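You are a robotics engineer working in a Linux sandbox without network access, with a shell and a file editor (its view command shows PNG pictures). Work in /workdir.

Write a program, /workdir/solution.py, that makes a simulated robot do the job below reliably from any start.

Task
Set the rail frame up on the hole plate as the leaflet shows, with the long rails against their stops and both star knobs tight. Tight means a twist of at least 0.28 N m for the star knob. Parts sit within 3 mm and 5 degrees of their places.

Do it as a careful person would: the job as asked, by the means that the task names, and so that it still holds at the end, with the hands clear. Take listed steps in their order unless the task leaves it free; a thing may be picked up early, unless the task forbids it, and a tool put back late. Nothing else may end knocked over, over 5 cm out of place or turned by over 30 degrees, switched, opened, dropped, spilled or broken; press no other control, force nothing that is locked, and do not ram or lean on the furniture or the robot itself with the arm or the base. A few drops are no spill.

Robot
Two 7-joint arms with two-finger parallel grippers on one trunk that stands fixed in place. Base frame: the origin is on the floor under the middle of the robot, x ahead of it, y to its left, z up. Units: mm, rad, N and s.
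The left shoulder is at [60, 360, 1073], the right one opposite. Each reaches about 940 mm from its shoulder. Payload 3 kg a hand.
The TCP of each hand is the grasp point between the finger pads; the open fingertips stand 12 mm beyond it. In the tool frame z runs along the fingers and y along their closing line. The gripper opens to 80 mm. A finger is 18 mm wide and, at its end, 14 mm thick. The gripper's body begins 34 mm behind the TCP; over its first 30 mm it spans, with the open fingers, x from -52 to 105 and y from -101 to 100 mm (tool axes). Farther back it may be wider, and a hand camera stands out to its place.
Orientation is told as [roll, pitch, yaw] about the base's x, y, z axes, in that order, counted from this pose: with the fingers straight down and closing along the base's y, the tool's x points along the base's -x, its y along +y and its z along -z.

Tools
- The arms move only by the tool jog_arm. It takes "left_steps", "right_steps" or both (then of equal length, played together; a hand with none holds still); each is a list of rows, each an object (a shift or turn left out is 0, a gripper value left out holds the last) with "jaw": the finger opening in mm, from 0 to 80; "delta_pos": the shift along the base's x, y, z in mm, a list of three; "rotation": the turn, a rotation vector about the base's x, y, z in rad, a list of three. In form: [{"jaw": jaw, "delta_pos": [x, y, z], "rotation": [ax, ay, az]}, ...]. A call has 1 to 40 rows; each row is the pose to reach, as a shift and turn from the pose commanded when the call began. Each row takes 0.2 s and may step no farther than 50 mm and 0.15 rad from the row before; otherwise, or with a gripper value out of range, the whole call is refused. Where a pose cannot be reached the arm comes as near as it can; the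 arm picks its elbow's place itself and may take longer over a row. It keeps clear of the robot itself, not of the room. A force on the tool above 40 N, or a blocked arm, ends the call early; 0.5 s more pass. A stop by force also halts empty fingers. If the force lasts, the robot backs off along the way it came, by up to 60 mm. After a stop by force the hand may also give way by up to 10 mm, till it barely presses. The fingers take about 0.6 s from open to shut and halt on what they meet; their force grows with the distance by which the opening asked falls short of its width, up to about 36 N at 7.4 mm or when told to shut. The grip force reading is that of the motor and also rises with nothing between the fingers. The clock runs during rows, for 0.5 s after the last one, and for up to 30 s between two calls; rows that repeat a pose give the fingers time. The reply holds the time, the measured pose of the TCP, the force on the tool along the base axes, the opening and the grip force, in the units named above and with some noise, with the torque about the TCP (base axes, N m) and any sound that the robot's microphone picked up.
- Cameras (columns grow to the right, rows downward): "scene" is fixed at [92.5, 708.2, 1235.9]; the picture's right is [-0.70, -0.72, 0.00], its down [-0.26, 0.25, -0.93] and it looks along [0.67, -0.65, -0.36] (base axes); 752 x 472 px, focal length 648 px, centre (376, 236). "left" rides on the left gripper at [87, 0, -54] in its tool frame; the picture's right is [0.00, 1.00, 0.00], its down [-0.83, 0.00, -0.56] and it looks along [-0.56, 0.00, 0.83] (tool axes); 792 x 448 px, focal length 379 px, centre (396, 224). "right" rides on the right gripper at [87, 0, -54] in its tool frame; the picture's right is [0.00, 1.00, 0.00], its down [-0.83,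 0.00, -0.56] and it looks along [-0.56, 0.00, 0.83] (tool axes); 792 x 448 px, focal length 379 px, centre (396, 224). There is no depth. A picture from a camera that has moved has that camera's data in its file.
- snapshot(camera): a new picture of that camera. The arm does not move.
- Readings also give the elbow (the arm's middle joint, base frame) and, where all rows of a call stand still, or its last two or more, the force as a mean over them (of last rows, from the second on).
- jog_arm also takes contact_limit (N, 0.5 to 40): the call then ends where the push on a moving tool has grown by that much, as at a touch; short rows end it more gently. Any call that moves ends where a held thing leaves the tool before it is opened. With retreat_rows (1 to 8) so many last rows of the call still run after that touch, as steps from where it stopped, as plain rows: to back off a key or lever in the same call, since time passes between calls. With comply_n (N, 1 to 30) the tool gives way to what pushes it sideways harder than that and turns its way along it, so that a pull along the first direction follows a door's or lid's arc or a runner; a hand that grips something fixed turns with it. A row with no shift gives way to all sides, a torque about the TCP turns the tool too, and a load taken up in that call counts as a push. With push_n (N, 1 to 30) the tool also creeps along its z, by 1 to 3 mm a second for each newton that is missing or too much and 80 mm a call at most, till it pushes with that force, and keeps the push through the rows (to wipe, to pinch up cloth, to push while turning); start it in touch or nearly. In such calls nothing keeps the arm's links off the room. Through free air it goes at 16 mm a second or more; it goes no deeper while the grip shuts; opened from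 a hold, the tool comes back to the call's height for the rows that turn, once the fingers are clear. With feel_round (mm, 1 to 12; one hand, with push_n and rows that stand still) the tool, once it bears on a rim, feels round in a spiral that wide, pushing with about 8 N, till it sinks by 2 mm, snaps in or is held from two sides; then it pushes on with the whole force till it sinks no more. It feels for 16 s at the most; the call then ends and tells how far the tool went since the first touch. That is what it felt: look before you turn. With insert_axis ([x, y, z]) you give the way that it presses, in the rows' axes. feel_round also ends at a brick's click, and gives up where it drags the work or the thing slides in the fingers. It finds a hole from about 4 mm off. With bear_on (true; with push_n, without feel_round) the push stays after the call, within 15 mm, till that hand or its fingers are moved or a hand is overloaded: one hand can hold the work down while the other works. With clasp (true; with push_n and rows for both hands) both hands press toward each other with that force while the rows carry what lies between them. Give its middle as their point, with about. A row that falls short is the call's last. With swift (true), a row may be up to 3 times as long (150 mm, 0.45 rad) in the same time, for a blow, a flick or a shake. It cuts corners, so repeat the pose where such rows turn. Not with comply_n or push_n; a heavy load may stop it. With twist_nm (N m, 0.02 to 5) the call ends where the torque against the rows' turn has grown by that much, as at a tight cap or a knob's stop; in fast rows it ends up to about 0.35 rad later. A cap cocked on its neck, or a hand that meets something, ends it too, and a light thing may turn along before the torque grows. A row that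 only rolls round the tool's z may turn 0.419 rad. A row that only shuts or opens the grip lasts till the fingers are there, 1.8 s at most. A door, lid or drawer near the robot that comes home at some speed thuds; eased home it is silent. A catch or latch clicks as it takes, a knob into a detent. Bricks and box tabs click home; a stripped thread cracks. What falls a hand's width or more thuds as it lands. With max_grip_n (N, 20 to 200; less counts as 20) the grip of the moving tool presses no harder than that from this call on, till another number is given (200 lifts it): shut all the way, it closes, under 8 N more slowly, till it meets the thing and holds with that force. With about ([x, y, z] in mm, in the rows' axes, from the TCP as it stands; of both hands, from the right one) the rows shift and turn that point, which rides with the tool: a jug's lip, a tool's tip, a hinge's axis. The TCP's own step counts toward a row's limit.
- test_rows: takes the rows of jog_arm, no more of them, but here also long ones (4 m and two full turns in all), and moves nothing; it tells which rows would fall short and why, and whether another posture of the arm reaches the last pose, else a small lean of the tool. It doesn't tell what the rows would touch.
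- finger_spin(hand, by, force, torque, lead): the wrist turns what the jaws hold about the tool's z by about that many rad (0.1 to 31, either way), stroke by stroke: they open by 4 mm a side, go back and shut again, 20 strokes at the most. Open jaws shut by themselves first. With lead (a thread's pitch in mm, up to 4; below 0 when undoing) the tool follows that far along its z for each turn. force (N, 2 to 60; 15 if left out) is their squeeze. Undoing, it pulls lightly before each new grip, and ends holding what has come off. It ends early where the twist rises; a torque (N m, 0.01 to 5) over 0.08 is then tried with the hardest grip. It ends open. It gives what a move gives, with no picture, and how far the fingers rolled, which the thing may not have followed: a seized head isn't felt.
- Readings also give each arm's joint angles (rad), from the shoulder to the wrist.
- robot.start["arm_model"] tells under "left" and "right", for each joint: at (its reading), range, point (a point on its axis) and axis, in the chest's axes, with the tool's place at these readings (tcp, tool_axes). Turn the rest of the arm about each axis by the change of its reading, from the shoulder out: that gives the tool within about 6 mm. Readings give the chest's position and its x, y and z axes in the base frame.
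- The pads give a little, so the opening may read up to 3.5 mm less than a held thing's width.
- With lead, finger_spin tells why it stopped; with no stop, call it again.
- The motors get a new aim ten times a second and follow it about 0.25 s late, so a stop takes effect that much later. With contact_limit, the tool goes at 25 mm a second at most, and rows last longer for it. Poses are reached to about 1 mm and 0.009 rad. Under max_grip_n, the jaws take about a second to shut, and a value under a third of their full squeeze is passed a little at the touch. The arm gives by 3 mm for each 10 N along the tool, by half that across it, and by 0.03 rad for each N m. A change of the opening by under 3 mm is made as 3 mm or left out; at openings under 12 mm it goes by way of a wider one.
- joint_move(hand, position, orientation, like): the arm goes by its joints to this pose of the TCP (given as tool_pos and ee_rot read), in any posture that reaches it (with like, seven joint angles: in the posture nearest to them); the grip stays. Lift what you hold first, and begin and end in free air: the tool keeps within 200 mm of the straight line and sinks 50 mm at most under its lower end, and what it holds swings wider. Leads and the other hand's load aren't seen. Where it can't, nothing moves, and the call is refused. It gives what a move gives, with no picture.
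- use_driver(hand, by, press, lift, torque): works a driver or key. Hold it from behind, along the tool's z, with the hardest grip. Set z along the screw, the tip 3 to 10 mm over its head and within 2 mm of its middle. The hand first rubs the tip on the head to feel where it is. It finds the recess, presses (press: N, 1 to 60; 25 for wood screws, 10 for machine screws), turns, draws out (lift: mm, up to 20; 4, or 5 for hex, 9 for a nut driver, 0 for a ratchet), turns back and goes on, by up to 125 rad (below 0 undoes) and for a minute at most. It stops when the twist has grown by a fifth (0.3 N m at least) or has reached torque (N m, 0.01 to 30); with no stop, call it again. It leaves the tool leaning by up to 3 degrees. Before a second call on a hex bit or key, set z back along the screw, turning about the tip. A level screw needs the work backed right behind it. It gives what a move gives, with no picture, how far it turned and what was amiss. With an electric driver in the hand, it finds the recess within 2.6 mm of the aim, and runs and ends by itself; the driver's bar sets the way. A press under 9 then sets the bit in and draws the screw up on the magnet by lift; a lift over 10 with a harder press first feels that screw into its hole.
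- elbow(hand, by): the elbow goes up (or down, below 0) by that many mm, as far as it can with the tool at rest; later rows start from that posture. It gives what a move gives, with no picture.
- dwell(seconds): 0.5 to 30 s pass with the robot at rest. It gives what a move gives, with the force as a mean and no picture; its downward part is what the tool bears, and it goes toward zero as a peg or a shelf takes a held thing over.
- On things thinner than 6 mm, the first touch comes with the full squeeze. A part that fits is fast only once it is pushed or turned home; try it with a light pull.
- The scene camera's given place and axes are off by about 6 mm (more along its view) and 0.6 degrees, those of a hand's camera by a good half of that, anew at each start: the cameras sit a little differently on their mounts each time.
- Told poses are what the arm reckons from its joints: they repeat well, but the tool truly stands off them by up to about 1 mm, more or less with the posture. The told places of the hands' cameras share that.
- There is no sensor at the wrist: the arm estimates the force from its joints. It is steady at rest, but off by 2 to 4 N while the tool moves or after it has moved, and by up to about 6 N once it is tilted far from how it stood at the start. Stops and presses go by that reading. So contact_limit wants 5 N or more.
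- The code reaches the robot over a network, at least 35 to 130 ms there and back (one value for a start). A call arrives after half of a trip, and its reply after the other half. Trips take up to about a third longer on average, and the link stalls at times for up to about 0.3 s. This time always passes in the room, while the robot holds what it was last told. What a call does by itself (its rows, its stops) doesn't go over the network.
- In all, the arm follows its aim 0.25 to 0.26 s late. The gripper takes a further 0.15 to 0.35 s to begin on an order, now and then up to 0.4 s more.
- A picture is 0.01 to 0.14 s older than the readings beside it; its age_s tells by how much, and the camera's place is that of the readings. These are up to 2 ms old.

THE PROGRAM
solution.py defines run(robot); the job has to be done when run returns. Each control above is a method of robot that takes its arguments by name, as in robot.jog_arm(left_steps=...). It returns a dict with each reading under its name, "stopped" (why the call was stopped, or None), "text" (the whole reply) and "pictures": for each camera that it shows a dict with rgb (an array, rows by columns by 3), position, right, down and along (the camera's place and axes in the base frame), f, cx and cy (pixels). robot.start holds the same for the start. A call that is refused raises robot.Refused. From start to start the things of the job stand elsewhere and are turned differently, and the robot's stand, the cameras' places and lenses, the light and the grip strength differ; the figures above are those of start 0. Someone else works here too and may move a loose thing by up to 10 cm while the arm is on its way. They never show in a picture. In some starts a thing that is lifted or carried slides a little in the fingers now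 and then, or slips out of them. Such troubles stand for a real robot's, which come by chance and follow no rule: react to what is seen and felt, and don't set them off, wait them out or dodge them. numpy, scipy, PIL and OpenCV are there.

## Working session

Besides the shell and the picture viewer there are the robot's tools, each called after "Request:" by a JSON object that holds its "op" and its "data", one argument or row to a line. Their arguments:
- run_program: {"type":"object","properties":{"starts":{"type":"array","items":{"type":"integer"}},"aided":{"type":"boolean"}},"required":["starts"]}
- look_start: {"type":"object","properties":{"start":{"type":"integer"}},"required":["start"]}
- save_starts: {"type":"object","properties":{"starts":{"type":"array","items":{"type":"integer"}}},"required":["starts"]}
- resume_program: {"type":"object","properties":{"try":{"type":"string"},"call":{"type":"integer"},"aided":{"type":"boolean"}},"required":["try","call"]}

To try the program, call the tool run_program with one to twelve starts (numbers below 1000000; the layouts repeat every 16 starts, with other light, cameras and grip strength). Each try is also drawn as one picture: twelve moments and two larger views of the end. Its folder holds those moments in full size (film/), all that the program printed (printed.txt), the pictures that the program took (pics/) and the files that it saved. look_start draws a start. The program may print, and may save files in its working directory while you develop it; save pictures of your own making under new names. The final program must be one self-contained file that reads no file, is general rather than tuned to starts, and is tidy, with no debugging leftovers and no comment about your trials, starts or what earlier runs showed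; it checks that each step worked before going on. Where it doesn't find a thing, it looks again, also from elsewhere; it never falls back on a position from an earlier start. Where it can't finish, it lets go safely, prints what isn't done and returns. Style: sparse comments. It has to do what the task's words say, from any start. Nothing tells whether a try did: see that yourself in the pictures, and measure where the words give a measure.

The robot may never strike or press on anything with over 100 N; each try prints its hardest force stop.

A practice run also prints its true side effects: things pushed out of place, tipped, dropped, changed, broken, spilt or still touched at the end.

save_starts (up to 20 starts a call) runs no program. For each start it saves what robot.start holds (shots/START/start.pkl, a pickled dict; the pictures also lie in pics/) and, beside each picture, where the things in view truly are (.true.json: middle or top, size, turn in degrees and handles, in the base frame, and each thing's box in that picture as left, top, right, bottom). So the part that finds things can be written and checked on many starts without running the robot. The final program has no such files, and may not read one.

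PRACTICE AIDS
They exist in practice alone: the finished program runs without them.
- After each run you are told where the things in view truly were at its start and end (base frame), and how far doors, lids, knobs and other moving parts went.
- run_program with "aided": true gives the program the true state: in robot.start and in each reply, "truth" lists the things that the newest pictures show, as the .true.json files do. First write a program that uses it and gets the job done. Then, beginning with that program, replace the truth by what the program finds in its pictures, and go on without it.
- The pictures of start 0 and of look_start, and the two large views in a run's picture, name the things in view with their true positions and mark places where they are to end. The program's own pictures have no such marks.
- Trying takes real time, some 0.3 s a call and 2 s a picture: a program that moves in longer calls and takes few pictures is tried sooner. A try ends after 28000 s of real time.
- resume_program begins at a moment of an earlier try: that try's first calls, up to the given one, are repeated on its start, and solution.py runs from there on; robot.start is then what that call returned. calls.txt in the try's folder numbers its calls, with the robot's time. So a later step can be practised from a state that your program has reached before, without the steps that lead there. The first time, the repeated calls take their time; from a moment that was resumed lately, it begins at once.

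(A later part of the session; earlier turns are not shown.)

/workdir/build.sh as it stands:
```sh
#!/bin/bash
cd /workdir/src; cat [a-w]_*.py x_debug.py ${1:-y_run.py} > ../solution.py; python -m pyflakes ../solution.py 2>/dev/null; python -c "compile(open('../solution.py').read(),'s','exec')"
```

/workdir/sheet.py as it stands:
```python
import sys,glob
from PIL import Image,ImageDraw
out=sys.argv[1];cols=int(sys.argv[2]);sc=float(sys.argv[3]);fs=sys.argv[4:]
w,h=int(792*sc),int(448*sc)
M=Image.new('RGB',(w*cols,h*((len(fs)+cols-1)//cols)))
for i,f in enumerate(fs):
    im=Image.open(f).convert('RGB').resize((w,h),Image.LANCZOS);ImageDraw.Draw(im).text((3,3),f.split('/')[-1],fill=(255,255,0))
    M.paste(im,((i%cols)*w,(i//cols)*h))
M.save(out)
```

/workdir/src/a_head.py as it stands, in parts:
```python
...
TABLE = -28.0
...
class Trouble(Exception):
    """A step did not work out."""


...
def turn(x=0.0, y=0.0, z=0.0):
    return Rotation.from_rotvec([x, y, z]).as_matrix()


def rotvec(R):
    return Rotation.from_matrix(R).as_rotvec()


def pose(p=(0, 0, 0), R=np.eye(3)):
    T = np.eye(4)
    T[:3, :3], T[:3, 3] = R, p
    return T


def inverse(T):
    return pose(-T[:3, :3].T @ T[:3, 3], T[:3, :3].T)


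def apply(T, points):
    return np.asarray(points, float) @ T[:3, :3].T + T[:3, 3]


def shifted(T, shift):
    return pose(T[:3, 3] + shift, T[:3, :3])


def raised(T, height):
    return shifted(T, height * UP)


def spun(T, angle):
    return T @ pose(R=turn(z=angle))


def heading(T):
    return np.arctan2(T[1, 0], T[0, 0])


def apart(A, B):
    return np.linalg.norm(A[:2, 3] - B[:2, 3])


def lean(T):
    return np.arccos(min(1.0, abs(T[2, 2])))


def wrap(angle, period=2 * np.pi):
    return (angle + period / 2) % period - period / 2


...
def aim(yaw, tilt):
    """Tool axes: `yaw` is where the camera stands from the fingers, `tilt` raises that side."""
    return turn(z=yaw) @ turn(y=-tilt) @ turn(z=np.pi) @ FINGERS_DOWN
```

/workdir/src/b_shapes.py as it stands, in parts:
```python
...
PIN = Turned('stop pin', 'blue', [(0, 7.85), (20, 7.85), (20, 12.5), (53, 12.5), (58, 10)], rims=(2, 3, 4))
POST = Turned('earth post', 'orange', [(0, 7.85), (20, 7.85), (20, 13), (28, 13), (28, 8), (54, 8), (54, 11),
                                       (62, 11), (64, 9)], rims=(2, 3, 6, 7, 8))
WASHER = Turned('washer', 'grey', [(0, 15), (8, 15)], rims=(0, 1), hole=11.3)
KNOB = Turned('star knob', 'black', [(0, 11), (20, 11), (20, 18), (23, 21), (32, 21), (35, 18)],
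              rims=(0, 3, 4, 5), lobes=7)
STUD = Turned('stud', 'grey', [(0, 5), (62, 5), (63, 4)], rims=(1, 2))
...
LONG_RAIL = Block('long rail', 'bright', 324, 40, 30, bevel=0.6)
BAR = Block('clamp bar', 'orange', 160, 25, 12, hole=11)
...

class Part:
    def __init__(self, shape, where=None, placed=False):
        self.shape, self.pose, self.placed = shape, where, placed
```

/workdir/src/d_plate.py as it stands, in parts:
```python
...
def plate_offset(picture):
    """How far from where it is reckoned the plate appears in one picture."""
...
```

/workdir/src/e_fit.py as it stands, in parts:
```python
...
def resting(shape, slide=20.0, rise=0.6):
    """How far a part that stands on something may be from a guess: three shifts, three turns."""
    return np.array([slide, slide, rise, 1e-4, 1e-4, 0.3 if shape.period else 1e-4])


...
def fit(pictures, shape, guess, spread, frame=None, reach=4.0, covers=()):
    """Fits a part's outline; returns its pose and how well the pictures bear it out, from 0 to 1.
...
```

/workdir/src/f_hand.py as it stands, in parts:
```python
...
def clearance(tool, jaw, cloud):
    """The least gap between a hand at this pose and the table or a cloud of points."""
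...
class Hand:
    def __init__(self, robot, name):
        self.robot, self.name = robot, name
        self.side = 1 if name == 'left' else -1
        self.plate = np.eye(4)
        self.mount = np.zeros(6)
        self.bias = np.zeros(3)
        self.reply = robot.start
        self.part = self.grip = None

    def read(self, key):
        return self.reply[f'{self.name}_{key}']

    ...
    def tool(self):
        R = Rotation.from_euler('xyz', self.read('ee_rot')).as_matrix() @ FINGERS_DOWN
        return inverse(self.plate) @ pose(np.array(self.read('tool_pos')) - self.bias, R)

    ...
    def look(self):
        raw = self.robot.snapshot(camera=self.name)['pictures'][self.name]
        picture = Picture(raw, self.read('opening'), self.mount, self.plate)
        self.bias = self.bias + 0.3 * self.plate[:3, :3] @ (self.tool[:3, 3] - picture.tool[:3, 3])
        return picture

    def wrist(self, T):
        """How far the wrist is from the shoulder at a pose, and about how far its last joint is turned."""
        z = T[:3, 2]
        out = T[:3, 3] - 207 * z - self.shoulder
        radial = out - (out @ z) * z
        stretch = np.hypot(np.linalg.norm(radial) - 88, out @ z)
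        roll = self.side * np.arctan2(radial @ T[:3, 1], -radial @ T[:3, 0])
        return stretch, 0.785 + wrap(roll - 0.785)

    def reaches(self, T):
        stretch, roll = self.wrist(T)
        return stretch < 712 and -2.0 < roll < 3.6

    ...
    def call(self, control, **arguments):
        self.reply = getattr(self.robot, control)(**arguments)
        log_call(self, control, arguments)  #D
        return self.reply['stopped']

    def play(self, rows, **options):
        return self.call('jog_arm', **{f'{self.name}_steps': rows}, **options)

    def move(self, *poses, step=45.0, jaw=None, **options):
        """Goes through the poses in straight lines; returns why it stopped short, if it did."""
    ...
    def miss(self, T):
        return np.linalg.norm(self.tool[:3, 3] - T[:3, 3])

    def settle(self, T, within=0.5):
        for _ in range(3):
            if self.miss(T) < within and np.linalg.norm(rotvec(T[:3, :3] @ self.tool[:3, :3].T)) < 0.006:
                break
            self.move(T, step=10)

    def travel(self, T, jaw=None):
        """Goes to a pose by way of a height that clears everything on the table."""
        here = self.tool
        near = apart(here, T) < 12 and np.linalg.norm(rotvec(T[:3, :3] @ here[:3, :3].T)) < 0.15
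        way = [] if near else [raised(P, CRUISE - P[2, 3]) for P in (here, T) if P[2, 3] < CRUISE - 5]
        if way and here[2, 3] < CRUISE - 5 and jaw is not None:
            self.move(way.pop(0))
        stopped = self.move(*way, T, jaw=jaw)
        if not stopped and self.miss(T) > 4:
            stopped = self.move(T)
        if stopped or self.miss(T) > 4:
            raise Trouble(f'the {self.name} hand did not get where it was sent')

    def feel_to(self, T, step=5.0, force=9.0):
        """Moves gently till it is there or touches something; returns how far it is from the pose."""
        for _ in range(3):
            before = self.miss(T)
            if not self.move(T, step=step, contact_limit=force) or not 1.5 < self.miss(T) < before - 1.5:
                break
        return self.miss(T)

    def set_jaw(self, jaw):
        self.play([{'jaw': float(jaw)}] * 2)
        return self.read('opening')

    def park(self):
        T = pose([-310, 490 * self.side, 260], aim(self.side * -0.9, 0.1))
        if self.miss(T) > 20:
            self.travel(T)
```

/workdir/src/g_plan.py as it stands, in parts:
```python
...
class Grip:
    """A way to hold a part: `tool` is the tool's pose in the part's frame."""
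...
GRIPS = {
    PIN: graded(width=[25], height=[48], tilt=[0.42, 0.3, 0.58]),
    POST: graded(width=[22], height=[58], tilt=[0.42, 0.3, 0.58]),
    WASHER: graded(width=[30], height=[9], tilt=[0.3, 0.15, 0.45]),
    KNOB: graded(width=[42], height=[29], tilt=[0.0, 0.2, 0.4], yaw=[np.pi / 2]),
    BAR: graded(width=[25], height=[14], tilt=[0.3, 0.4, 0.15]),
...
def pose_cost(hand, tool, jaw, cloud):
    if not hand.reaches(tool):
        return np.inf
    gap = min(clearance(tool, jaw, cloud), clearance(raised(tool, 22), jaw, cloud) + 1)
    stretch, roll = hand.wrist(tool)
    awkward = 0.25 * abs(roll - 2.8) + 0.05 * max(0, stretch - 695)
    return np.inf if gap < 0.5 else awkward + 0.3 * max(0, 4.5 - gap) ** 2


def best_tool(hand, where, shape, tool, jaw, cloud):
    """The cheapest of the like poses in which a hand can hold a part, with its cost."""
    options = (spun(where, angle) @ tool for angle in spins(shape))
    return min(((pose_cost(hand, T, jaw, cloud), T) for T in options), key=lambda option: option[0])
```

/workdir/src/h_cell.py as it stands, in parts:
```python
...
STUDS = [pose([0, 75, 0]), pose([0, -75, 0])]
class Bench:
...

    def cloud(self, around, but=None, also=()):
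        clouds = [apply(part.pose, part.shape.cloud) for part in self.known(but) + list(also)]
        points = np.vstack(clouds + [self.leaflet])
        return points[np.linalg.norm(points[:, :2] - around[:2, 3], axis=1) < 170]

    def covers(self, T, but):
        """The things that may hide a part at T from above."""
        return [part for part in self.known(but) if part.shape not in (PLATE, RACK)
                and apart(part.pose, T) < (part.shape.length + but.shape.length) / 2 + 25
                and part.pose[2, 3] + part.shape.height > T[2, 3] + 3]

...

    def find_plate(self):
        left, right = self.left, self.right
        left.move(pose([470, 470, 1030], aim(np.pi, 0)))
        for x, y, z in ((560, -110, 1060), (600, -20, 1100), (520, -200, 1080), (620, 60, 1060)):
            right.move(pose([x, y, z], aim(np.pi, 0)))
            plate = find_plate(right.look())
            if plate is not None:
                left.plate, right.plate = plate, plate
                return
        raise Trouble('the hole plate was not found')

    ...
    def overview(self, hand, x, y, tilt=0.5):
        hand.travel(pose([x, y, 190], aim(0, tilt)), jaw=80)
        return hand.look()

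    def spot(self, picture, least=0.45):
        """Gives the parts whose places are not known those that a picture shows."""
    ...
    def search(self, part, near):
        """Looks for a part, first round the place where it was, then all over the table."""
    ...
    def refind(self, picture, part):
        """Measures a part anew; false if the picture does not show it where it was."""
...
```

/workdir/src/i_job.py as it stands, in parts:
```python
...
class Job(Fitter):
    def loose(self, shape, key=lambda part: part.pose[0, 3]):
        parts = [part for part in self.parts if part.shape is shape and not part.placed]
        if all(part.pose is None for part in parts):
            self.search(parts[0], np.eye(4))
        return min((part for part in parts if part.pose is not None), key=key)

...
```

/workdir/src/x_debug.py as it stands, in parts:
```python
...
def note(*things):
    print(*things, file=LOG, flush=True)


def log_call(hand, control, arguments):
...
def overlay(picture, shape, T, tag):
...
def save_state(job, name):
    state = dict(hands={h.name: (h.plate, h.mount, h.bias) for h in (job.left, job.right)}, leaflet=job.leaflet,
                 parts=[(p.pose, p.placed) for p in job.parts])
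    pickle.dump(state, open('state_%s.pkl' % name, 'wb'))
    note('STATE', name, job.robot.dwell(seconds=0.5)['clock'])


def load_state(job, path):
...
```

```bash
cd /workdir && cut -c1-250 runs/010_start3/log.txt; python sheet.py /tmp/a.png 3 0.45 runs/010_start3/o*.jpg
```

```text
  417.3 r jog 3  [-12.5  -74.8  134.51] F [1.5, -1.5, 1.4] jaw 50.7 0.1  
  422.1 r jog 21  [-188.67 -199.67   42.51] F [0.5, 0.3, 0.6] jaw 50.7 0.1  
refind long rail [-188.23 -199.97  -27.63] [ 0.59 -0.01  0.18] 0.87 True
     o001_refind_long
  423.5 r jog 3  [-188.76 -199.68   20.21] F [0.1, -1.1, 0.0] jaw 50.7 0.1  
  425.1 r jog 5 {'contact_limit': 9.0} [-187.76 -200.59    0.21] F [0.8, -0.7, 1.9] jaw 50.7 0.0  
  427.0 r jog 2  [-187.76 -200.59    0.11] F [0.9, -0.6, 1.9] jaw 40.0 26.0  
  428.6 r jog 5  [-187.76 -200.99   27.31] F [1.1, -0.7, -1.7] jaw 40.0 26.2  
  436.2 r jog 34  [  65.   -153.02   77.51] F [4.2, -0.7, -3.1] jaw 40.0 26.5  
grip long rail [ 0.03 -0.12 -0.12] [ 0.34  0.1  -1.38] 0.82
     o002_grip_long
plate offset [-0.06 -0.58  0.  ]
  437.4 r jog 2  [  65.04 -153.72   70.93] F [3.4, -0.4, -1.8] jaw 40.0 26.2  
  438.4 r jog 2  [  64.74 -153.72   68.63] F [3.7, -0.1, -2.2] jaw 40.0 26.2  
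  439.4 r jog 2  [  65.74 -153.02   70.73] F [3.0, -0.1, -1.8] jaw 40.0 25.9  
  440.4 r jog 2  [  64.84 -153.72   69.53] F [3.4, 0.6, -1.6] jaw 40.0 26.0  
  442.1 r jog 6 {'contact_limit': 9.0} [  65.04 -154.52   59.53] F [3.2, -0.8, 0.0] jaw 40.0 25.9  
  444.9 r jog 11 {'contact_limit': 9.0} [  65.74 -153.22   28.13] F [2.5, 1.1, 1.5] jaw 40.0 26.3  
  446.1 r jog 2  [  65.74 -153.22   28.23] F [1.8, 0.7, 2.4] jaw 50.8 0.0  
  447.7 r jog 5  [  65.34 -153.22   70.03] F [3.0, 0.1, 0.5] jaw 50.8 0.0  
sits long rail [0.58 0.57 0.62] 4 0.84
     o003_sits_long
STATE laid 449.0
  450.1 r jog 3  [  65.61 -152.79  134.65] F [2.6, -0.5, -0.3] jaw 50.8 0.0  
  452.3 r jog 8  [  55.71 -304.77   69.65] F [3.0, 1.0, 2.3] jaw 50.8 0.0  
refind long rail [  65.66 -154.6     0.05] [ 0.61 -0.96  0.05] 0.84 True
     o004_refind_long
  453.7 r jog 3  [  55.67 -304.86   48.  ] F [3.9, 1.1, 2.4] jaw 50.8 0.0  
  455.3 r jog 5 {'contact_limit': 9.0} [  56.47 -305.16   28.8 ] F [3.8, 0.9, 3.1] jaw 50.8 0.1  
  457.0 r jog 2  [  56.47 -305.16   28.8 ] F [3.3, 0.8, 3.1] jaw 40.0 25.7  
  460.4 r jog 14 {'contact_limit': 9.0} [  64.75 -242.78   28.9 ] F [1.3, -0.8, 0.7] jaw 40.0 25.9  
left over 0.6449537887981441
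  462.7 r jog 9 {'contact_limit': 9.0} [  66.6  -208.38   29.5 ] F [2.4, -0.2, 0.6] jaw 40.0 26.6  
left over 0.7475556548463973
  465.9 r jog 12 {'contact_limit': 9.0} [  66.97 -157.48   29.2 ] F [3.0, -1.4, 0.5] jaw 40.0 26.1  
left over 0.5076909757398256
  469.3 r jog 14 {'contact_limit': 8} [  67.68 -150.58   29.4 ] F [1.5, -1.9, 2.0] jaw 40.0 25.8 stopped in row 14 (right hand): the force on the tool changed by as much as was asked; the commanded pose now lies on the row's line, as far along as the
     TEXT right joints allow a turn about the tool's z of: [0.524, -5.411] | stopped in row 14 (right hand): the force on the tool changed by as much as was asked; the commanded pose now lies on the row's line, as far along as the tool got
end at [ 68.69 162.35   1.6 ]
  470.7 r jog 2  [  67.78 -150.68   29.5 ] F [1.1, -1.3, 2.2] jaw 50.8 0.2  
  472.3 r jog 5  [  67.38 -150.48   71.9 ] F [2.3, 1.3, 0.2] jaw 50.8 0.0  
STATE far 473.4
  477.2 r jog 16  [-309.98 -489.57  260.3 ] F [2.5, -0.7, 1.9] jaw 50.8 0.0  
  485.4 l jog 38  [-192.35  215.33   41.83] F [0.3, 0.1, -0.1] jaw 51.3 0.1  
refind long rail [-192.58  215.74  -27.78] [ 0.42 -0.01  0.01] 0.07 False
     o005_refind_long
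  487.2 l jog 5  [-192.5   216.02  135.53] F [0.5, -0.4, -1.6] jaw 51.3 0.0  
  491.1 l jog 17  [-200.93  150.05  190.53] F [-0.7, 0.1, -3.0] jaw 80.1 0.1  
spot long rail [-176.63  156.04  -28.13] 0.89
```

View /tmp/a.png

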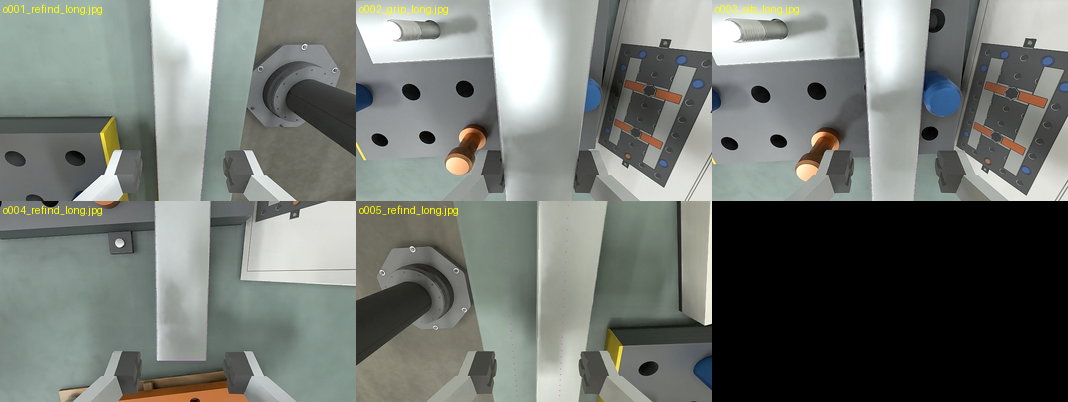

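```bash
cd /workdir && tail -2 runs/010_start3/calls.txt; cat > src/y_r3.py <<'E'


def run(robot):
    job = Job(robot)
    load_state(job,'/workdir/runs/010_start3/state_far.pkl')
    L,R=job.left,job.right
    p=job.loose(LONG_RAIL); p.pose=None; job.spot(L.look())
    for force,d in ((6,[-15,0,0]),(12,[0,30,0])):
        T=pose(apply(p.pose,[0,0,42]),aim(0,0))
        L.travel(raised(T,12),jaw=0)
        L.move(raised(T,2),step=5)
        L.move(T,step=1,contact_limit=5)
        L.play([{}]*4,push_n=force)
        L.move(shifted(L.tool,d),step=4,push_n=force)
        L.move(raised(L.tool,20))
        before=p.pose; p.pose=None; job.spot(job.overview(L,-200,170)); print(force,d,p.pose[:3,3]-before[:3,3],heading(p.pose)-heading(before))
    L.park()
    for x,y,yaw,tilt in ((120,-416,0.42,0.3),(120,-416,0.6,0.3),(120,-416,0.8,0.3),(50,-300,0.6,0.3),(-80,-280,0.7,0.3),(-80,-280,0.9,0.3)):
        T=pose([x,y,70],aim(yaw,tilt))
        try: R.travel(T)
        except Trouble as e: print(e)
        print(np.round(R.wrist(T),2),round(R.miss(T),1),np.round(1000*rotvec(T[:3,:3]@R.tool[:3,:3].T)),R.read('joint angles'),R.reply['clock'])
E
./build.sh y_r3.py
```

```text
302 491.1 s jog_arm
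303 491.2 s snapshot
```

Request:
{"op": "resume_program", "data": {
  "try": "010_start3",
  "call": 303,
  "aided": true
}}

```text
start 3: the program ran to its end; ended at 570 s after 31 calls; force stops 1, the hardest at 40 N; side effects: none; picture: runs/011_start3/film.png
truly, at the start (base frame, mm): stop pin middle [717.0, 270.0, 775.0], turned -74.0 degrees; stop pin middle [731.0, 222.0, 775.0], turned -74.0 degrees; stop pin middle [765.0, 283.0, 775.0], turned -74.0 degrees; stop pin middle [779.0, 235.0, 775.0], turned -74.0 degrees; stop pin middle [813.0, 297.0, 775.0], turned -74.0 degrees; stop pin middle [827.0, 249.0, 775.0], turned -74.0 degrees; earth post middle [875.0, 263.0, 778.0], turned -74.0 degrees; long frame rail middle [586.0, 195.0, 755.0], turned -93.0 degrees; short frame rail middle [686.0, -298.0, 755.0], turned -19.0 degrees; clamp bar middle [846.0, -402.0, 756.0], turned 4.0 degrees; thrust washer middle [712.0, -411.0, 754.0], turned -86.0 degrees; long frame rail middle [592.0, -220.0, 755.0], turned -91.0 degrees; short frame rail middle [827.0, -315.0, 755.0], turned -9.0 degrees; clamp bar middle [850.0, -457.0, 756.0], turned 4.0 degrees; thrust washer middle [715.0, -466.0, 754.0], turned -86.0 degrees; star knob middle [705.0, 394.0, 757.0], turned -100.0 degrees
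truly, at the end (base frame, mm): stop pin middle [880.0, 104.0, 777.0], turned -140.0 degrees; stop pin middle [680.0, -146.0, 777.0], turned -95.0 degrees; stop pin middle [680.0, 104.0, 777.0], turned -66.0 degrees; stop pin middle [830.0, 155.0, 777.0], turned -82.0 degrees; stop pin middle [730.0, 155.0, 777.0], turned -131.0 degrees; stop pin middle [880.0, -145.0, 777.0], turned -120.0 degrees; earth post middle [780.0, -195.0, 780.0], turned -124.0 degrees; long frame rail middle [597.0, 137.0, 755.0], turned -93.0 degrees; short frame rail middle [779.0, 55.0, 783.0], turned 0.0 degrees; clamp bar middle [846.0, -402.0, 756.0], turned 4.0 degrees; thrust washer middle [712.0, -411.0, 754.0], turned -86.0 degrees; long frame rail middle [848.0, -19.0, 783.0], turned 90.0 degrees; short frame rail middle [780.0, -95.0, 783.0], turned 0.0 degrees; clamp bar middle [850.0, -457.0, 756.0], turned 4.0 degrees; thrust washer middle [715.0, -466.0, 754.0], turned -86.0 degrees; star knob middle [705.0, 394.0, 757.0], turned -100.0 degrees
6 [-15, 0, 0] [-6.43 -0.23  0.23] 0.005286068391571863
12 [0, 30, 0] [ 0.1   1.66 -0.09] -0.00021043670776177414
[707.25   3.72] 0.5 [ 1. -3.  4.] [-0.384, 1.285, 0.595, 0.812, -0.496, 0.902, -3.552] 542.2
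[712.85   3.91] 1.0 [ 1.  1. -3.] [-0.52, 1.693, 1.651, 0.649, -1.567, 1.257, -3.644] 544.5
the right hand did not get where it was sent
[720.83  -2.16] 64.1 [  -7.    6. 1861.] [-0.284, 1.461, 1.218, 0.45, -1.489, 1.407, -1.915] 550.7
[636.2    3.76] 0.9 [2. 6. 0.] [-0.777, 1.478, 1.321, 1.356, -1.412, 1.044, -3.196] 554.9
[510.5    3.84] 0.3 [-1. -5.  4.] [-1.093, 1.379, 1.323, 1.916, -1.494, 0.981, -3.044] 557.3
[517.71  -2.22] 0.3 [ 0.  0. -1.] [0.002, 0.557, 0.086, 1.993, 0.436, 0.424, 1.923] 569.5
```

```bash
cd /workdir && cut -c1-330 runs/011_start3/log.txt | head -50
```

```text
spot long rail [-176.48  156.22  -28.2 ] 0.89
  494.8 l jog 10  [-176.    155.97   25.45] F [0.8, -0.3, -1.4] jaw 0.0 17.5  
  496.0 l jog 3  [-176.39  156.57   15.65] F [0.3, -1.0, -0.3] jaw 0.0 17.8  
  497.2 l jog 3 {'contact_limit': 5} [-176.2   156.07   14.75] F [0.1, -0.5, 0.4] jaw 0.0 17.8  
  498.6 l jog 4 {'push_n': 6} [-176.1   156.07   14.75] F [-0.9, 0.0, 4.3] jaw 0.0 18.3  
  500.1 l jog 5 {'push_n': 6} [-190.    156.22   14.55] F [3.2, 1.4, 6.9] jaw 0.0 17.9  
  501.1 l jog 2  [-191.7   155.92   30.45] F [0.2, 1.1, -1.0] jaw 0.0 18.3  
  502.7 l jog 5  [-191.2   156.02  135.15] F [0.2, 0.2, -2.1] jaw 0.0 18.0  
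  504.7 l jog 7  [-200.05  169.75  190.25] F [-0.8, 0.7, -1.6] jaw 80.1 0.1  
spot long rail [-182.92  156.    -27.97] 0.8
  508.5 l jog 11  [-183.66  156.58   25.99] F [0.3, 0.6, -1.1] jaw 0.0 20.6  
  509.9 l jog 4  [-182.46  155.27   16.19] F [0.6, 0.9, -2.6] jaw 0.0 20.1  
  511.2 l jog 4 {'contact_limit': 5} [-182.86  156.18   14.79] F [-0.3, 1.0, 0.7] jaw 0.0 20.4  
  512.6 l jog 4 {'push_n': 12} [-182.86  156.18   14.79] F [-3.8, 3.0, 11.0] jaw 0.0 20.8  
  513.9 l jog 9 {'push_n': 12} [-182.04  161.87   14.69] F [0.7, 0.7, -1.2] jaw 0.0 0.0 stopped in row 4 (left hand): the force on the tool passed its limit at 40 N (the readings are from after the stop); the commanded pose is now the measured one 
     TEXT left joints allow a turn about the tool's z of: [1.571, -5.411] | stops so far: 1, the hardest at 40 N | stopped in row 4 (left hand): the force on the tool passed its limit at 40 N (the readings are from after the stop); the commanded pose is now the measured one
  514.9 l jog 2  [-182.34  161.67   34.69] F [-0.4, 0.1, -2.1] jaw 0.0 0.2  
  516.5 l jog 5  [-182.34  161.17  135.29] F [1.3, 0.4, -0.4] jaw 0.0 0.1  
  518.4 l jog 7  [-199.81  170.63  189.59] F [0.1, 0.5, -3.9] jaw 80.1 0.0  
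spot long rail [-182.82  157.66  -28.06] 0.8
  528.0 l jog 40  [-292.65  438.33  249.42] F [-0.1, -0.7, -0.6] jaw 80.1 0.0  
  530.4 l jog 9  [-310.18  489.49  260.22] F [-0.1, -1.2, -1.8] jaw 80.1 0.0  
  539.0 r jog 40  [  36.9  -430.04  160.  ] F [1.4, -1.5, 1.1] jaw 50.8 0.1  
  542.2 r jog 13  [ 119.52 -416.05   70.2 ] F [1.3, -0.8, 2.0] jaw 50.8 0.1  
  544.5 r jog 7  [ 119.62 -416.45   69.2 ] F [-0.1, -1.7, 1.4] jaw 50.8 0.0  
  548.9 r jog 40  [ 118.02 -416.05  135.2 ] F [3.1, -0.9, -0.6] jaw 50.8 0.1  
     TEXT right hand out of reach, approached as far as the arm can: row 16 (row 16: the arm is stretched; short by 2.0 mm and 0.07 rad) | right joints allow a turn about the tool's z of: [4.014, -1.571] | stops so far: 1, the hardest at 40 N
  549.7 r jog 15  [ 117.42 -415.45  135.1 ] F [2.4, -0.6, 0.2] jaw 50.8 0.2  
     TEXT right hand out of reach, approached as far as the arm can: row 1 (row 1: the arm is stretched; short by 1.0 mm and 0.105 rad) | right joints allow a turn about the tool's z of: [4.014, -1.745] | stops so far: 1, the hardest at 40 N
  550.7 r jog 38  [ 115.82 -416.64  134.  ] F [1.6, -0.6, -0.9] jaw 50.8 0.1  
     TEXT right hand out of reach, approached as far as the arm can: row 2 (row 2: the arm is stretched; short by 2.0 mm and 0.157 rad) | right joints allow a turn about the tool's z of: [4.014, -1.745] | stops so far: 1, the hardest at 40 N
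  554.9 r jog 18  [  49.58 -299.35   70.4 ] F [1.0, 0.2, 3.6] jaw 50.8 0.0  
  557.3 r jog 9  [ -79.9  -279.88   70.2 ] F [2.1, -0.2, 2.1] jaw 50.8 0.0  
  565.9 r jog 40  [ -79.9  -280.08  134.5 ] F [2.2, -0.7, 0.5] jaw 50.8 0.0  
  569.5 r jog 15  [ -80.1  -280.18   69.8 ] F [0.9, -1.4, 2.8] jaw 50.8 0.1  
```

```bash
cd /workdir && cp -r src src_v1 && python - <<'E'
s=open('src/f_hand.py').read()
s=s.replace("return stretch, 0.785 + wrap(roll - 0.785)","return stretch, 0.85 + wrap(roll - 0.85)")
s=s.replace("return stretch < 712 and -2.0 < roll < 3.6","return stretch < 713 and -2.05 < roll < 3.8")
s=s.replace('''        for _ in range(3):
            if self.miss(T) < within and np.linalg.norm(rotvec(T[:3, :3] @ self.tool[:3, :3].T)) < 0.006:
                break
            self.move(T, step=10)
''','''        for _ in range(3):
            self.move(T, step=10)
            if apart(self.tool, T) < within and askew(self.tool, T) < 0.008:
                break
''').replace("def settle(self, T, within=0.5)","def settle(self, T, within=0.6)")
s=s.replace("near = apart(here, T) < 12 and np.linalg.norm(rotvec(T[:3, :3] @ here[:3, :3].T)) < 0.15","near = apart(here, T) < 12 and askew(here, T) < 0.15")
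s=s.replace('''        log_call(self, control, arguments)  #D
''','''        log_call(self, control, arguments)  #D
        if self.part and self.read('opening') < 8:
            raise Setback(f'the {self.part.shape.name} slipped out of the fingers')
''')
open('src/f_hand.py','w').write(s)
s=open('src/a_head.py').read()
s=s.replace('''    """A step did not work out."""
''','''    """The job cannot go on."""


class Setback(Trouble):
    """A step did not work out, but may be tried again."""
''')
s=s.replace('''def lean(T):''','''def askew(A, B):
    return np.linalg.norm(rotvec(A[:3, :3] @ B[:3, :3].T))


def lean(T):''')
open('src/a_head.py','w').write(s)
s=open('src/g_plan.py').read()
s=s.replace("awkward = 0.25 * abs(roll - 2.8) + 0.05 * max(0, stretch - 695)","awkward = 0.25 * abs(roll - 2.8) + 5 * max(0, roll - 3.55) + 0.05 * max(0, stretch - 695)")
open('src/g_plan.py','w').write(s)
E
cat > src/i_job.py <<'E'
# ---------------------------------------------------------------- moving a part

IN_HAND = np.array([0.8, 0.5, 0.8, 0.008, 0.012, 0.008])
SLIPPED = np.array([4.0, 0.5, 4.0, 0.008, 0.08, 0.008])


class Fitter(Bench):
    """Takes single parts from where they lie to where they belong."""

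    def plan(self, part, start, place):
        """How to take a part to a place in one grip: (hand, grip, tool at the start, tool at the place)."""
        here, there = (self.cloud(T, but=part, also=[Part(part.shape, T)]) for T in (start, place))
        for hand in sorted((self.left, self.right), key=lambda hand: -hand.side * start[1, 3]):
            best, least = None, np.inf
            for grip in sorted(GRIPS[part.shape], key=lambda grip: grip.cost):
                if grip.cost >= least:
                    break
                cost, take = best_tool(hand, start, part.shape, grip.taking, grip.jaw, here)
                if grip.cost + cost < least:
                    more, put = best_tool(hand, raised(place, 2), part.shape, grip.tool, grip.jaw, there)
                    if grip.cost + cost + more < least:
                        best, least = (hand, grip, take, raised(put, -2)), grip.cost + cost + more
            if best:
                return best
        return None

    def grasp(self, hand, part, grip, tool):
        """Closes the fingers on a part; false if it is not where it was thought to be."""
        self.other(hand).park()
        on_part = inverse(part.pose) @ tool
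        hand.travel(raised(tool, 42), jaw=grip.jaw)
        if not self.refind(hand.look(), part):
            self.search(part, part.pose)
            return False
        if apart(part.pose @ on_part, tool) > 6:
            return False
        tool = part.pose @ on_part
        hand.settle(raised(tool, 20), within=1.0)
        if hand.feel_to(tool) < 2.5:
            slip = (inverse(hand.tool) @ tool)[:3, 3] * [1, 0, 1]
            if abs(hand.set_jaw(0) - grip.width + 1) < 2.6:
                hand.part, hand.grip, hand.width = part, shifted(inverse(grip.tool), slip), grip.width
                part.pose = None
                return True
            hand.set_jaw(grip.jaw)
        hand.move(raised(tool, 42), step=20)
        return False

    def fetch(self, part, place):
        """Takes a part up in a grip that suits its place; returns the hand and its pose at that place."""
        for _ in range(7):
            plan = self.plan(part, part.pose, place)
            if plan is None:
                if not self.relay(part, place) and not self.nudge(part, place):
                    raise Trouble(f'there is no way to grip the {part.shape.name}')
                continue
            hand, grip, take, put = plan
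            if self.grasp(hand, part, grip, take):
                hand.move(raised(hand.tool, 27), step=9)
                return hand, put
        raise Setback(f'the {part.shape.name} could not be taken')

    def free_spots(self, part):
        """Places where a part may be set down for a while."""
        if part.shape in (PIN, POST):
            spots = [pose([x, y, -20]) for x in (-100, -50) for y in (-25, 25)]
        else:
            yaw = np.pi / 2 * (part.shape.length > 100)
            spots = [pose([-182, y, TABLE], turn(z=yaw)) for y in (-10, -70, 50, -130, 110)]
        return [T for T in spots if self.room(part, T) > 5]

    def relay(self, part, place):
        """Sets a part down where it can be gripped anew for its place, if there is such a spot."""
        for spot in self.free_spots(part):
            if apart(spot, part.pose) > 5 and self.plan(part, part.pose, spot) and self.plan(part, spot, place):
                self.bring(part, spot, 20 if part.shape in (PIN, POST) else 6)
                return True
        return False

    def nudge(self, part, place):
        """Hooks a part with the fingertips' edge and draws it out from beside whatever hems it in."""
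        shape = part.shape
        around = self.cloud(part.pose, but=part)
        hands = sorted((self.left, self.right), key=lambda hand: -hand.side * part.pose[1, 3])
        for way, side, hand, flip in itertools.product((20, 32, 45), (1, -1), hands, (1, -1)):
            shift = -side * way * part.pose[:3, 1]
            edge = pose([0, side * (shape.width / 2 + 2.5), shape.height - 3.5], aim(flip * side * np.pi / 2, flip * 0.35))
            tool = part.pose @ edge @ pose([9 * flip, 0, -12])
            clear = hand.reaches(tool) and clearance(raised(tool, 4), 0, around) > 0
            end = shifted(part.pose, shift)
            if clear and self.room(part, end) > 1 and self.plan(part, end, place):
                self.other(hand).park()
                hand.travel(raised(tool, 42), jaw=0)
                before = part.pose
                if self.refind(hand.look(), part) and apart(before, part.pose) < 3:
                    tool = part.pose @ inverse(before) @ tool
                    hand.settle(raised(tool, 10))
                    hand.feel_to(tool, step=2, force=6)
                    hand.feel_to(shifted(hand.tool, shift), step=4, force=12)
                    hand.move(raised(hand.tool, 20), step=10)
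                self.search(part, end)
                return True
        return False

    def measure_grip(self, hand, picture):
        """Finds the held part in the fingers, where it may have slid or swung."""
        shape, guess = hand.part.shape, picture.tool @ hand.grip
        T, score = fit([picture], shape, guess, IN_HAND, frame=picture.tool, reach=2.5)
        note('grip', shape.name, (inverse(picture.tool) @ T @ inverse(hand.grip))[:3, 3], round(score, 2))  #D
        if score < 0.7:
            score += 0.06
            for x, z, swing in itertools.product((0, -4, 4), (0, 4, 8), (0, -0.1, 0.1)):
                start = picture.tool @ pose([x, 0, z], turn(y=swing)) @ hand.grip
                other, merit = fit([picture], shape, start, SLIPPED, frame=picture.tool)
                if merit > score:
                    T, score = other, merit
        change = inverse(picture.tool) @ T @ inverse(hand.grip)  #D
        note('  final', change[:3, 3], 1000 * rotvec(change[:3, :3]), round(score, 2))  #D
        overlay(picture, shape, T, 'grip')  #D
        hand.grip = inverse(picture.tool) @ T

    def aimed(self, hand, place):
        """The tool's pose that puts the held part on a place, by a fresh look at both."""
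        picture = hand.look()
        self.measure_grip(hand, picture)
        offset = plate_offset(picture)
        note('plate offset', offset)  #D
        return shifted(turned_like(place, hand.tool @ hand.grip, hand.part.shape), offset) @ inverse(hand.grip)

    def thread_on(self, hand, place, put, entry):
        """Lowers the held part into a hole or slot, or over a stud, that it meets `entry` above its place."""
        hand.travel(raised(put, entry + 12))
        for _ in range(3):
            tool = self.aimed(hand, place)
            hand.settle(raised(tool, entry + 4))
            if hand.feel_to(raised(tool, entry - 6), step=2.0) < 2.5 and hand.feel_to(tool, step=3.5) < 3:
                return
            hand.move(raised(tool, entry + 12), step=8)
        raise Setback(f'the {hand.part.shape.name} does not go into its place')

    def let_go(self, hand):
        part, hand.part = hand.part, None
        part.pose = hand.tool @ hand.grip
        hand.set_jaw(hand.width + 11)
        hand.move(raised(hand.tool, 42), step=15)

    def check(self, hand, part, place):
        """Looks whether a part that was just let go sits on its place."""
        picture, shape = hand.look(), part.shape
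        guess = turned_like(place, part.pose, shape)
        T, score = fit([picture], shape, guess, resting(shape, 1.0, 2.0), covers=self.covers(place, part))
        off = T[:3, 3] - place[:3, 3] - plate_offset(picture)
        note('sits', shape.name, off, round(1000 * wrap(heading(T) - heading(guess))), round(score, 2))  #D
        overlay(picture, shape, T, 'sits')  #D
        part.pose = spun(place, heading(T) - heading(place))
        if score < 0.33 or np.abs(off).max() > 2.0:
            raise Setback(f'the {shape.name} does not sit on its place')

    def bring(self, part, place, entry):
        hand, put = self.fetch(part, place)
        self.thread_on(hand, place, put, entry)
        self.let_go(hand)
        self.check(hand, part, place)


# ---------------------------------------------------------------- the job

def rail_at(x, y, skew=0.0):
    """A long rail's pose on the plate with its left end at (x, y), that end swung away by `skew`."""
    return pose([x, y, 0], turn(z=np.pi / 2 - skew)) @ pose([-LONG_RAIL.length / 2, 0, 0])


class Job(Fitter):
    def loose(self, shape, key=lambda T: T[0, 3]):
        parts = [part for part in self.parts if part.shape is shape and not part.placed]
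        if all(part.pose is None for part in parts):
            self.search(parts[0], np.eye(4))
        return min((part for part in parts if part.pose is not None), key=lambda part: key(part.pose))

    def set_peg(self, shape, x, y):
        part = self.loose(shape)
        self.bring(part, pose([x, y, -20]), 20)
        part.placed = True

    def set_on_stud(self, shape, stud, height):
        part = self.loose(shape)
        self.bring(part, raised(stud, height), STUD.height - height)
        part.placed = True

    def set_far_rail(self):
        """The far slot's middle is out of reach, so the rail is laid in its right end and slid home."""
        hand, part = self.right, self.loose(LONG_RAIL, key=lambda T: T[1, 3])
        self.bring(part, rail_at(75.9, 8, 0.067), 38)
        part.pose = turned_like(part.pose, rail_at(0, 0), LONG_RAIL)
        grip = Grip(40, 28, 0.46, along=-151)
        if not self.grasp(hand, part, grip, part.pose @ grip.tool):
            raise Setback('the far rail could not be gripped at its end')
        for x, y, skew in ((71, 70, 0.02), (66.5, 105, -0.002), (67, 156, 0)):
            note('left over', hand.feel_to(raised(rail_at(x, y, skew), 0.6) @ inverse(hand.grip)))
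        self.push_home(hand)

    def set_near_rail(self):
        place = rail_at(-68.1, 147)
        hand, put = self.fetch(self.loose(LONG_RAIL), place)
        self.thread_on(hand, place, put, 38)
        hand.move(shifted(hand.tool, [0.3, 8, 0.6]), step=4)
        self.push_home(hand)

    def push_home(self, hand):
        part = hand.part
        hand.move(shifted(hand.tool, [0, 18, 0]), step=1.0, contact_limit=8)
        note('end at', (hand.tool @ hand.grip)[:3, 3])
        self.let_go(hand)
        part.placed = True

    def spread_rails(self):
        """Opens the fingers between the long rails, which sets both against their side pins."""
        hand, tool = self.right, pose([0, -25, 26], aim(-np.pi / 2, 0))
        self.left.park()
        hand.travel(raised(tool, 25), jaw=50)
        hand.feel_to(tool)
        note('spread', hand.set_jaw(70))
        hand.set_jaw(50)
        hand.move(raised(tool, 42), step=15)

    def set_knob(self, stud):
        part, place = self.loose(KNOB), raised(stud, STUD.height)
        hand, put = self.fetch(part, place)
        hand.travel(raised(put, 12))
        tool = self.aimed(hand, place)
        hand.settle(raised(tool, 3))
        hand.move(raised(tool, -5), step=1, contact_limit=6)
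        note('knob base', (hand.tool @ hand.grip)[:3, 3])
        hand.part = None
        for _ in range(4):
            hand.call('finger_spin', hand=hand.name, by=31, force=20, torque=0.5, lead=1.5)
            note('knob base', (hand.tool @ hand.grip)[:3, 3])
            overlay(hand.look(), KNOB, hand.tool @ hand.grip, 'spin')
            if 'twist' in hand.reply['text']: break
        part.pose, part.placed = raised(stud, 50), True
        hand.move(raised(hand.tool, 42), step=15)
E
python - <<'E'
s=open('/workdir/src/h_cell.py').read()
s=s.replace('''    def find_plate(self):''','''    def room(self, part, T):
        """The gap that a part would leave at T to the other things that reach its height."""
        points = apply(inverse(T), self.cloud(T, but=part, reach=part.shape.length / 2 + 50))
        points = np.abs(points[points[:, 2] > (21 if part.shape in (PIN, POST) else 1), :2])
        return (points - [part.shape.length / 2, part.shape.width / 2]).max(1).min(initial=50)

    def find_plate(self):''')
s=s.replace("def cloud(self, around, but=None, also=()):","def cloud(self, around, but=None, also=(), reach=170):").replace("axis=1) < 170]","axis=1) < reach]")
open('/workdir/src/h_cell.py','w').write(s)
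s=open('/workdir/src/b_shapes.py').read()
s=s.replace('''class Part:''','''def turned_like(place, T, shape):
    """A place, turned about the upright as nearly like T as the part's shape allows."""
    twist = heading(T) - heading(place)
    return spun(place, twist - wrap(twist, np.pi) if isinstance(shape, Block) else twist)


class Part:''')
open('/workdir/src/b_shapes.py','w').write(s)
s=open('/workdir/src/f_hand.py').read()
s=s.replace("self.part = self.grip = None","self.part = self.grip = self.width = None")
open('/workdir/src/f_hand.py','w').write(s)
E
cat > src/y_r2.py <<'E'


def run(robot):
    job = Job(robot)
    load_state(job,'/workdir/runs/010_start3/state_far.pkl')
    try:
        job.set_near_rail(); save_state(job,'near')
        job.spread_rails(); save_state(job,'long')
        for s in STUDS: job.set_on_stud(BAR,s,30)
        for s in STUDS: job.set_on_stud(WASHER,s,42)
        save_state(job,'washers')
        job.set_knob(STUDS[0])
    except Trouble as e:
        print('TROUBLE',e)
E
./build.sh y_r2.py; grep -n '473.4\|dwell' runs/010_start3/calls.txt
```

```text
46:46 72.0 s dwell
212:212 341.7 s dwell
265:265 416.1 s dwell
284:284 449.0 s dwell
297:297 473.4 s dwell
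```

Request:
{"op": "resume_program", "data": {
  "try": "010_start3",
  "call": 297,
  "aided": true
}}

```text
start 3: the program ran to its end; ended at 873 s after 121 calls; force stops 0; side effects: none; picture: runs/012_start3/film.png
truly, at the start (base frame, mm): stop pin middle [717.0, 270.0, 775.0], turned -74.0 degrees; stop pin middle [731.0, 222.0, 775.0], turned -74.0 degrees; stop pin middle [765.0, 283.0, 775.0], turned -74.0 degrees; stop pin middle [779.0, 235.0, 775.0], turned -74.0 degrees; stop pin middle [813.0, 297.0, 775.0], turned -74.0 degrees; stop pin middle [827.0, 249.0, 775.0], turned -74.0 degrees; earth post middle [875.0, 263.0, 778.0], turned -74.0 degrees; long frame rail middle [586.0, 195.0, 755.0], turned -93.0 degrees; short frame rail middle [686.0, -298.0, 755.0], turned -19.0 degrees; clamp bar middle [846.0, -402.0, 756.0], turned 4.0 degrees; thrust washer middle [712.0, -411.0, 754.0], turned -86.0 degrees; long frame rail middle [592.0, -220.0, 755.0], turned -91.0 degrees; short frame rail middle [827.0, -315.0, 755.0], turned -9.0 degrees; clamp bar middle [850.0, -457.0, 756.0], turned 4.0 degrees; thrust washer middle [715.0, -466.0, 754.0], turned -86.0 degrees; star knob middle [705.0, 394.0, 757.0], turned -100.0 degrees
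truly, at the end (base frame, mm): stop pin middle [880.0, 104.0, 777.0], turned -140.0 degrees; stop pin middle [680.0, -145.0, 777.0], turned -95.0 degrees; stop pin middle [680.0, 105.0, 777.0], turned -61.0 degrees; stop pin middle [830.0, 155.0, 777.0], turned -82.0 degrees; stop pin middle [730.0, 155.0, 777.0], turned -130.0 degrees; stop pin middle [880.0, -145.0, 777.0], turned -120.0 degrees; earth post middle [780.0, -195.0, 780.0], turned -124.0 degrees; long frame rail middle [712.0, -19.0, 783.0], turned -90.0 degrees; short frame rail middle [779.0, 55.0, 783.0], turned 0.0 degrees; clamp bar middle [780.0, 55.0, 804.0], turned 0.0 degrees; thrust washer middle [780.0, 54.0, 814.0], turned -39.0 degrees; long frame rail middle [848.0, -19.0, 783.0], turned 90.0 degrees; short frame rail middle [780.0, -95.0, 783.0], turned 0.0 degrees; clamp bar middle [781.0, -95.0, 804.0], turned 0.0 degrees; thrust washer middle [780.0, -95.0, 814.0], turned -65.0 degrees; star knob middle [780.0, 55.0, 835.0], turned 150.0 degrees
```

```bash
cd /workdir && grep -v '^  [0-9]' runs/012_start3/log.txt | grep -v '^     o' | cut -c1-260; tail -22 runs/012_start3/log.txt | cut -c1-600
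```

```text
refind long rail [-192.65  215.73  -27.78] [ 0.35 -0.02  0.01] 0.07 False
spot long rail [-176.13  156.08  -28.07] 0.87
refind long rail [-175.99  156.08  -28.2 ] [ 0.14 -0.01 -0.13] 0.91 True
grip long rail [ 0.08  0.07 -0.39] 0.82
  final [ 0.08  0.07 -0.39] [ 0.24  2.91 -1.85] 0.82
plate offset [0. 0. 0.]
     TEXT left joints allow a turn about the tool's z of: [2.967, -3.142] | stopped in row 14 (left hand): the force on the tool changed by as much as was asked; the commanded pose now lies on the row's line, as far along as the tool got
end at [-68.05   0.84   0.85]
STATE near 521.5
spread 67.8
STATE long 544.5
refind clamp bar [  65.97 -381.45  -18.07] [-0.22  0.08  0.07] 0.94 True
grip clamp bar [-0.01 -0.08  0.62] 0.87
  final [-0.01 -0.08  0.62] [ 0.82 -4.9  -1.98] 0.87
plate offset [ 0.21 -0.2   0.  ]
sits clamp bar [-0.01  0.28 -0.54] -1 0.86
refind clamp bar [  69.96 -436.41  -17.98] [0.08 0.13 0.06] 0.95 True
grip clamp bar [-0.07 -0.1   0.03] 0.9
  final [-0.07 -0.1   0.03] [-0.17 -2.85  1.45] 0.9
plate offset [ 0.08 -0.1   0.  ]
sits clamp bar [ 0.61 -0.06 -0.26] 7 0.85
refind washer [ -68.62 -389.97  -18.16] [-0.48  0.7  -0.16] 0.68 True
grip washer [ 0.69 -0.05  0.85] 0.67
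  final [-1.42 -0.    2.32] [ -0.16 -47.93  -0.05] 0.79
plate offset [ 0.13 -0.36  0.  ]
grip washer [ 0.45 -0.1  -0.23] 0.75
  final [ 0.45 -0.1  -0.23] [-0.08 -9.09 -0.02] 0.75
plate offset [-0.05 -0.05  0.  ]
grip washer [ 0.04 -0.   -0.26] 0.63
  final [-0.05  0.06  0.09] [ -0.09 -51.67  -0.04] 0.85
plate offset [ 0.03 -0.11  0.  ]
sits washer [ 0.06 -0.14 -0.74] 0 0.48
refind washer [ -65.33 -444.98  -18.13] [-0.3   0.58 -0.07] 0.43 True
grip washer [ 0.32 -0.05  0.4 ] 0.7
  final [ 0.32 -0.05  0.4 ] [ 0.8  -2.82  0.24] 0.7
plate offset [ 0.01 -0.11  0.  ]
sits washer [-0.05  0.2  -1.27] 0 0.49
STATE washers 652.9
refind star knob [-74.66 413.8  -28.12] [-0.44  0.38 -0.04] 0.72 True
grip star knob [-0.59  0.05  0.64] 0.21
  final [ 4.21 -0.2  -4.08] [  0.58 -67.67  -0.58] 0.39
plate offset [ 0.18 -0.03  0.  ]
     TEXT left joints allow a turn about the tool's z of: [1.047, -5.236] | stopped in row 7 (left hand): the force on the tool changed by as much as was asked; the commanded pose now lies on the row's line, as far along as the tool got
knob base [ 1.28 74.9  64.26]
     TEXT fingers rolled: 16.406 | strokes: 6
knob base [ 3.43 73.02 60.93]
     TEXT fingers rolled: 15.533 | strokes: 6
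knob base [ 3.6  72.93 57.31]
     TEXT fingers rolled: 6.894 | strokes: 5 | stopped: the twist at the wrist rose to the torque asked for
knob base [-0.15 75.72 54.7 ]
  final [ 4.21 -0.2  -4.08] [  0.58 -67.67  -0.58] 0.39
     o019_grip_star
plate offset [ 0.18 -0.03  0.  ]
  685.8 l jog 3  [-3.15 75.53 90.4 ] F [0.0, 0.3, -2.4] jaw 40.1 25.9  
  686.8 l jog 2  [-4.85 76.03 91.1 ] F [0.3, 0.1, 0.1] jaw 40.1 25.3  
  687.8 l jog 2  [-4.95 75.63 91.2 ] F [-1.5, 0.6, 1.2] jaw 40.1 26.1  
  689.7 l jog 10 {'contact_limit': 6} [-3.15 75.63 88.7 ] F [0.2, 0.7, -1.0] jaw 40.1 25.9 stopped in row 7 (left hand): the force on the tool changed by as much as was asked; the commanded pose now lies on the row's line, as far along as the tool got 
     TEXT left joints allow a turn about the tool's z of: [1.047, -5.236] | stopped in row 7 (left hand): the force on the tool changed by as much as was asked; the commanded pose now lies on the row's line, as far along as the tool got
knob base [ 1.28 74.9  64.26]
  755.8 l fin 0 {'by': 31, 'force': 20, 'torque': 0.5, 'lead': 1.5} [-0.05 75.62 85.4 ] F [0.3, -1.3, -1.9] jaw 61.5 0.1  
     TEXT fingers rolled: 16.406 | strokes: 6
knob base [ 3.43 73.02 60.93]
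     o020_spin_star
  822.5 l fin 0 {'by': 31, 'force': 20, 'torque': 0.5, 'lead': 1.5} [-0.16 75.16 81.77] F [-0.1, 0.9, -0.7] jaw 61.5 0.1  
     TEXT fingers rolled: 15.533 | strokes: 6
knob base [ 3.6  72.93 57.31]
     o021_spin_star
  871.4 l fin 0 {'by': 31, 'force': 20, 'torque': 0.5, 'lead': 1.5} [ 0.88 74.64 79.51] F [0.6, 1.2, -1.0] jaw 61.5 0.2 the twist at the wrist rose to the torque asked for 
     TEXT fingers rolled: 6.894 | strokes: 5 | stopped: the twist at the wrist rose to the torque asked for
knob base [-0.15 75.72 54.7 ]
     o022_spin_star
  873.1 l jog 5  [  0.28  74.93 121.27] F [0.2, 0.9, -1.2] jaw 61.5 0.1  
```

```bash
cd /workdir && python sheet.py /tmp/a.png 3 0.5 runs/012_start3/o01[0-9]*.jpg runs/012_start3/o02*.jpg; sed -n '/^refind washer/,/^sits washer/p' runs/012_start3/log.txt | grep '^  [0-9]' | head -24 | cut -c1-130
```

```text
  600.5 r jog 4  [ -68.26 -389.8    10.61] F [1.7, -1.3, 0.3] jaw 41.0 0.0  
  602.1 r jog 5 {'contact_limit': 9.0} [ -68.96 -390.6    -9.29] F [2.0, -1.7, 0.3] jaw 41.0 0.1  
  603.5 r jog 2  [ -68.96 -390.1    -9.29] F [1.7, -1.5, 0.3] jaw 29.1 26.0  
  605.1 r jog 5  [ -68.86 -390.2    17.41] F [1.4, -0.3, -0.9] jaw 29.1 25.3  
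  609.5 r jog 19  [ 0.16 75.11 85.01] F [1.9, -0.7, 2.2] jaw 28.9 25.5  
  610.8 r jog 2  [ 0.81 75.15 78.28] F [1.4, -1.2, 2.5] jaw 28.9 25.7  
  612.6 r jog 6 {'contact_limit': 9.0} [ 1.01 74.95 71.88] F [1.2, -1.3, 7.5] jaw 28.7 26.2  
  613.8 r jog 3  [ 0.11 74.05 82.38] F [1.8, -1.0, 1.6] jaw 28.7 26.4  
  614.9 r jog 2  [-0.05 74.89 78.82] F [1.4, -1.5, 2.2] jaw 28.7 26.6  
  616.9 r jog 7 {'contact_limit': 9.0} [-0.35 74.99 67.62] F [1.7, -2.3, 2.5] jaw 28.7 26.5  
  618.7 r jog 6 {'contact_limit': 9.0} [-0.05 75.09 56.82] F [-4.0, -4.2, 7.7] jaw 28.7 25.9  
  620.3 r jog 5  [ 1.15 74.78 82.92] F [1.6, -2.9, -0.2] jaw 28.7 25.8  
  621.6 r jog 2  [ 0.14 74.57 78.16] F [1.3, -2.4, 2.1] jaw 28.7 26.3  
  623.4 r jog 6 {'contact_limit': 9.0} [-0.06 74.97 67.86] F [0.0, -2.7, 2.9] jaw 28.7 26.0  
  625.1 r jog 6 {'contact_limit': 9.0} [-0.26 74.97 54.66] F [-2.4, -3.9, 4.7] jaw 28.6 26.2  
  626.9 r jog 2  [-0.26 74.97 54.76] F [2.0, -1.9, 3.3] jaw 40.6 0.0  
  628.5 r jog 5  [ 0.64 75.17 96.06] F [2.6, -0.2, 2.0] jaw 40.6 0.1  
  635.4 r jog 4  [ -65.11 -445.21   10.86] F [-0.2, -1.9, 3.7] jaw 40.6 0.0  
  637.0 r jog 5 {'contact_limit': 9.0} [ -65.51 -444.51   -9.14] F [1.2, -1.4, 2.9] jaw 40.6 0.1  
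  638.4 r jog 2  [ -65.51 -444.61   -9.34] F [0.9, -1.1, 2.9] jaw 29.1 26.0  
  640.0 r jog 5  [ -65.71 -444.71   17.56] F [2.2, -0.8, 0.0] jaw 29.1 26.3  
  643.9 r jog 17  [  0.58 -75.1   83.96] F [2.5, 0.0, 2.0] jaw 29.1 26.5  
  645.1 r jog 2  [ -0.88 -75.54  75.84] F [1.7, 0.6, 3.0] jaw 29.1 26.0  
  646.9 r jog 6 {'contact_limit': 9.0} [ -1.08 -75.14  66.34] F [0.5, 0.4, 2.9] jaw 29.1 26.6  
```

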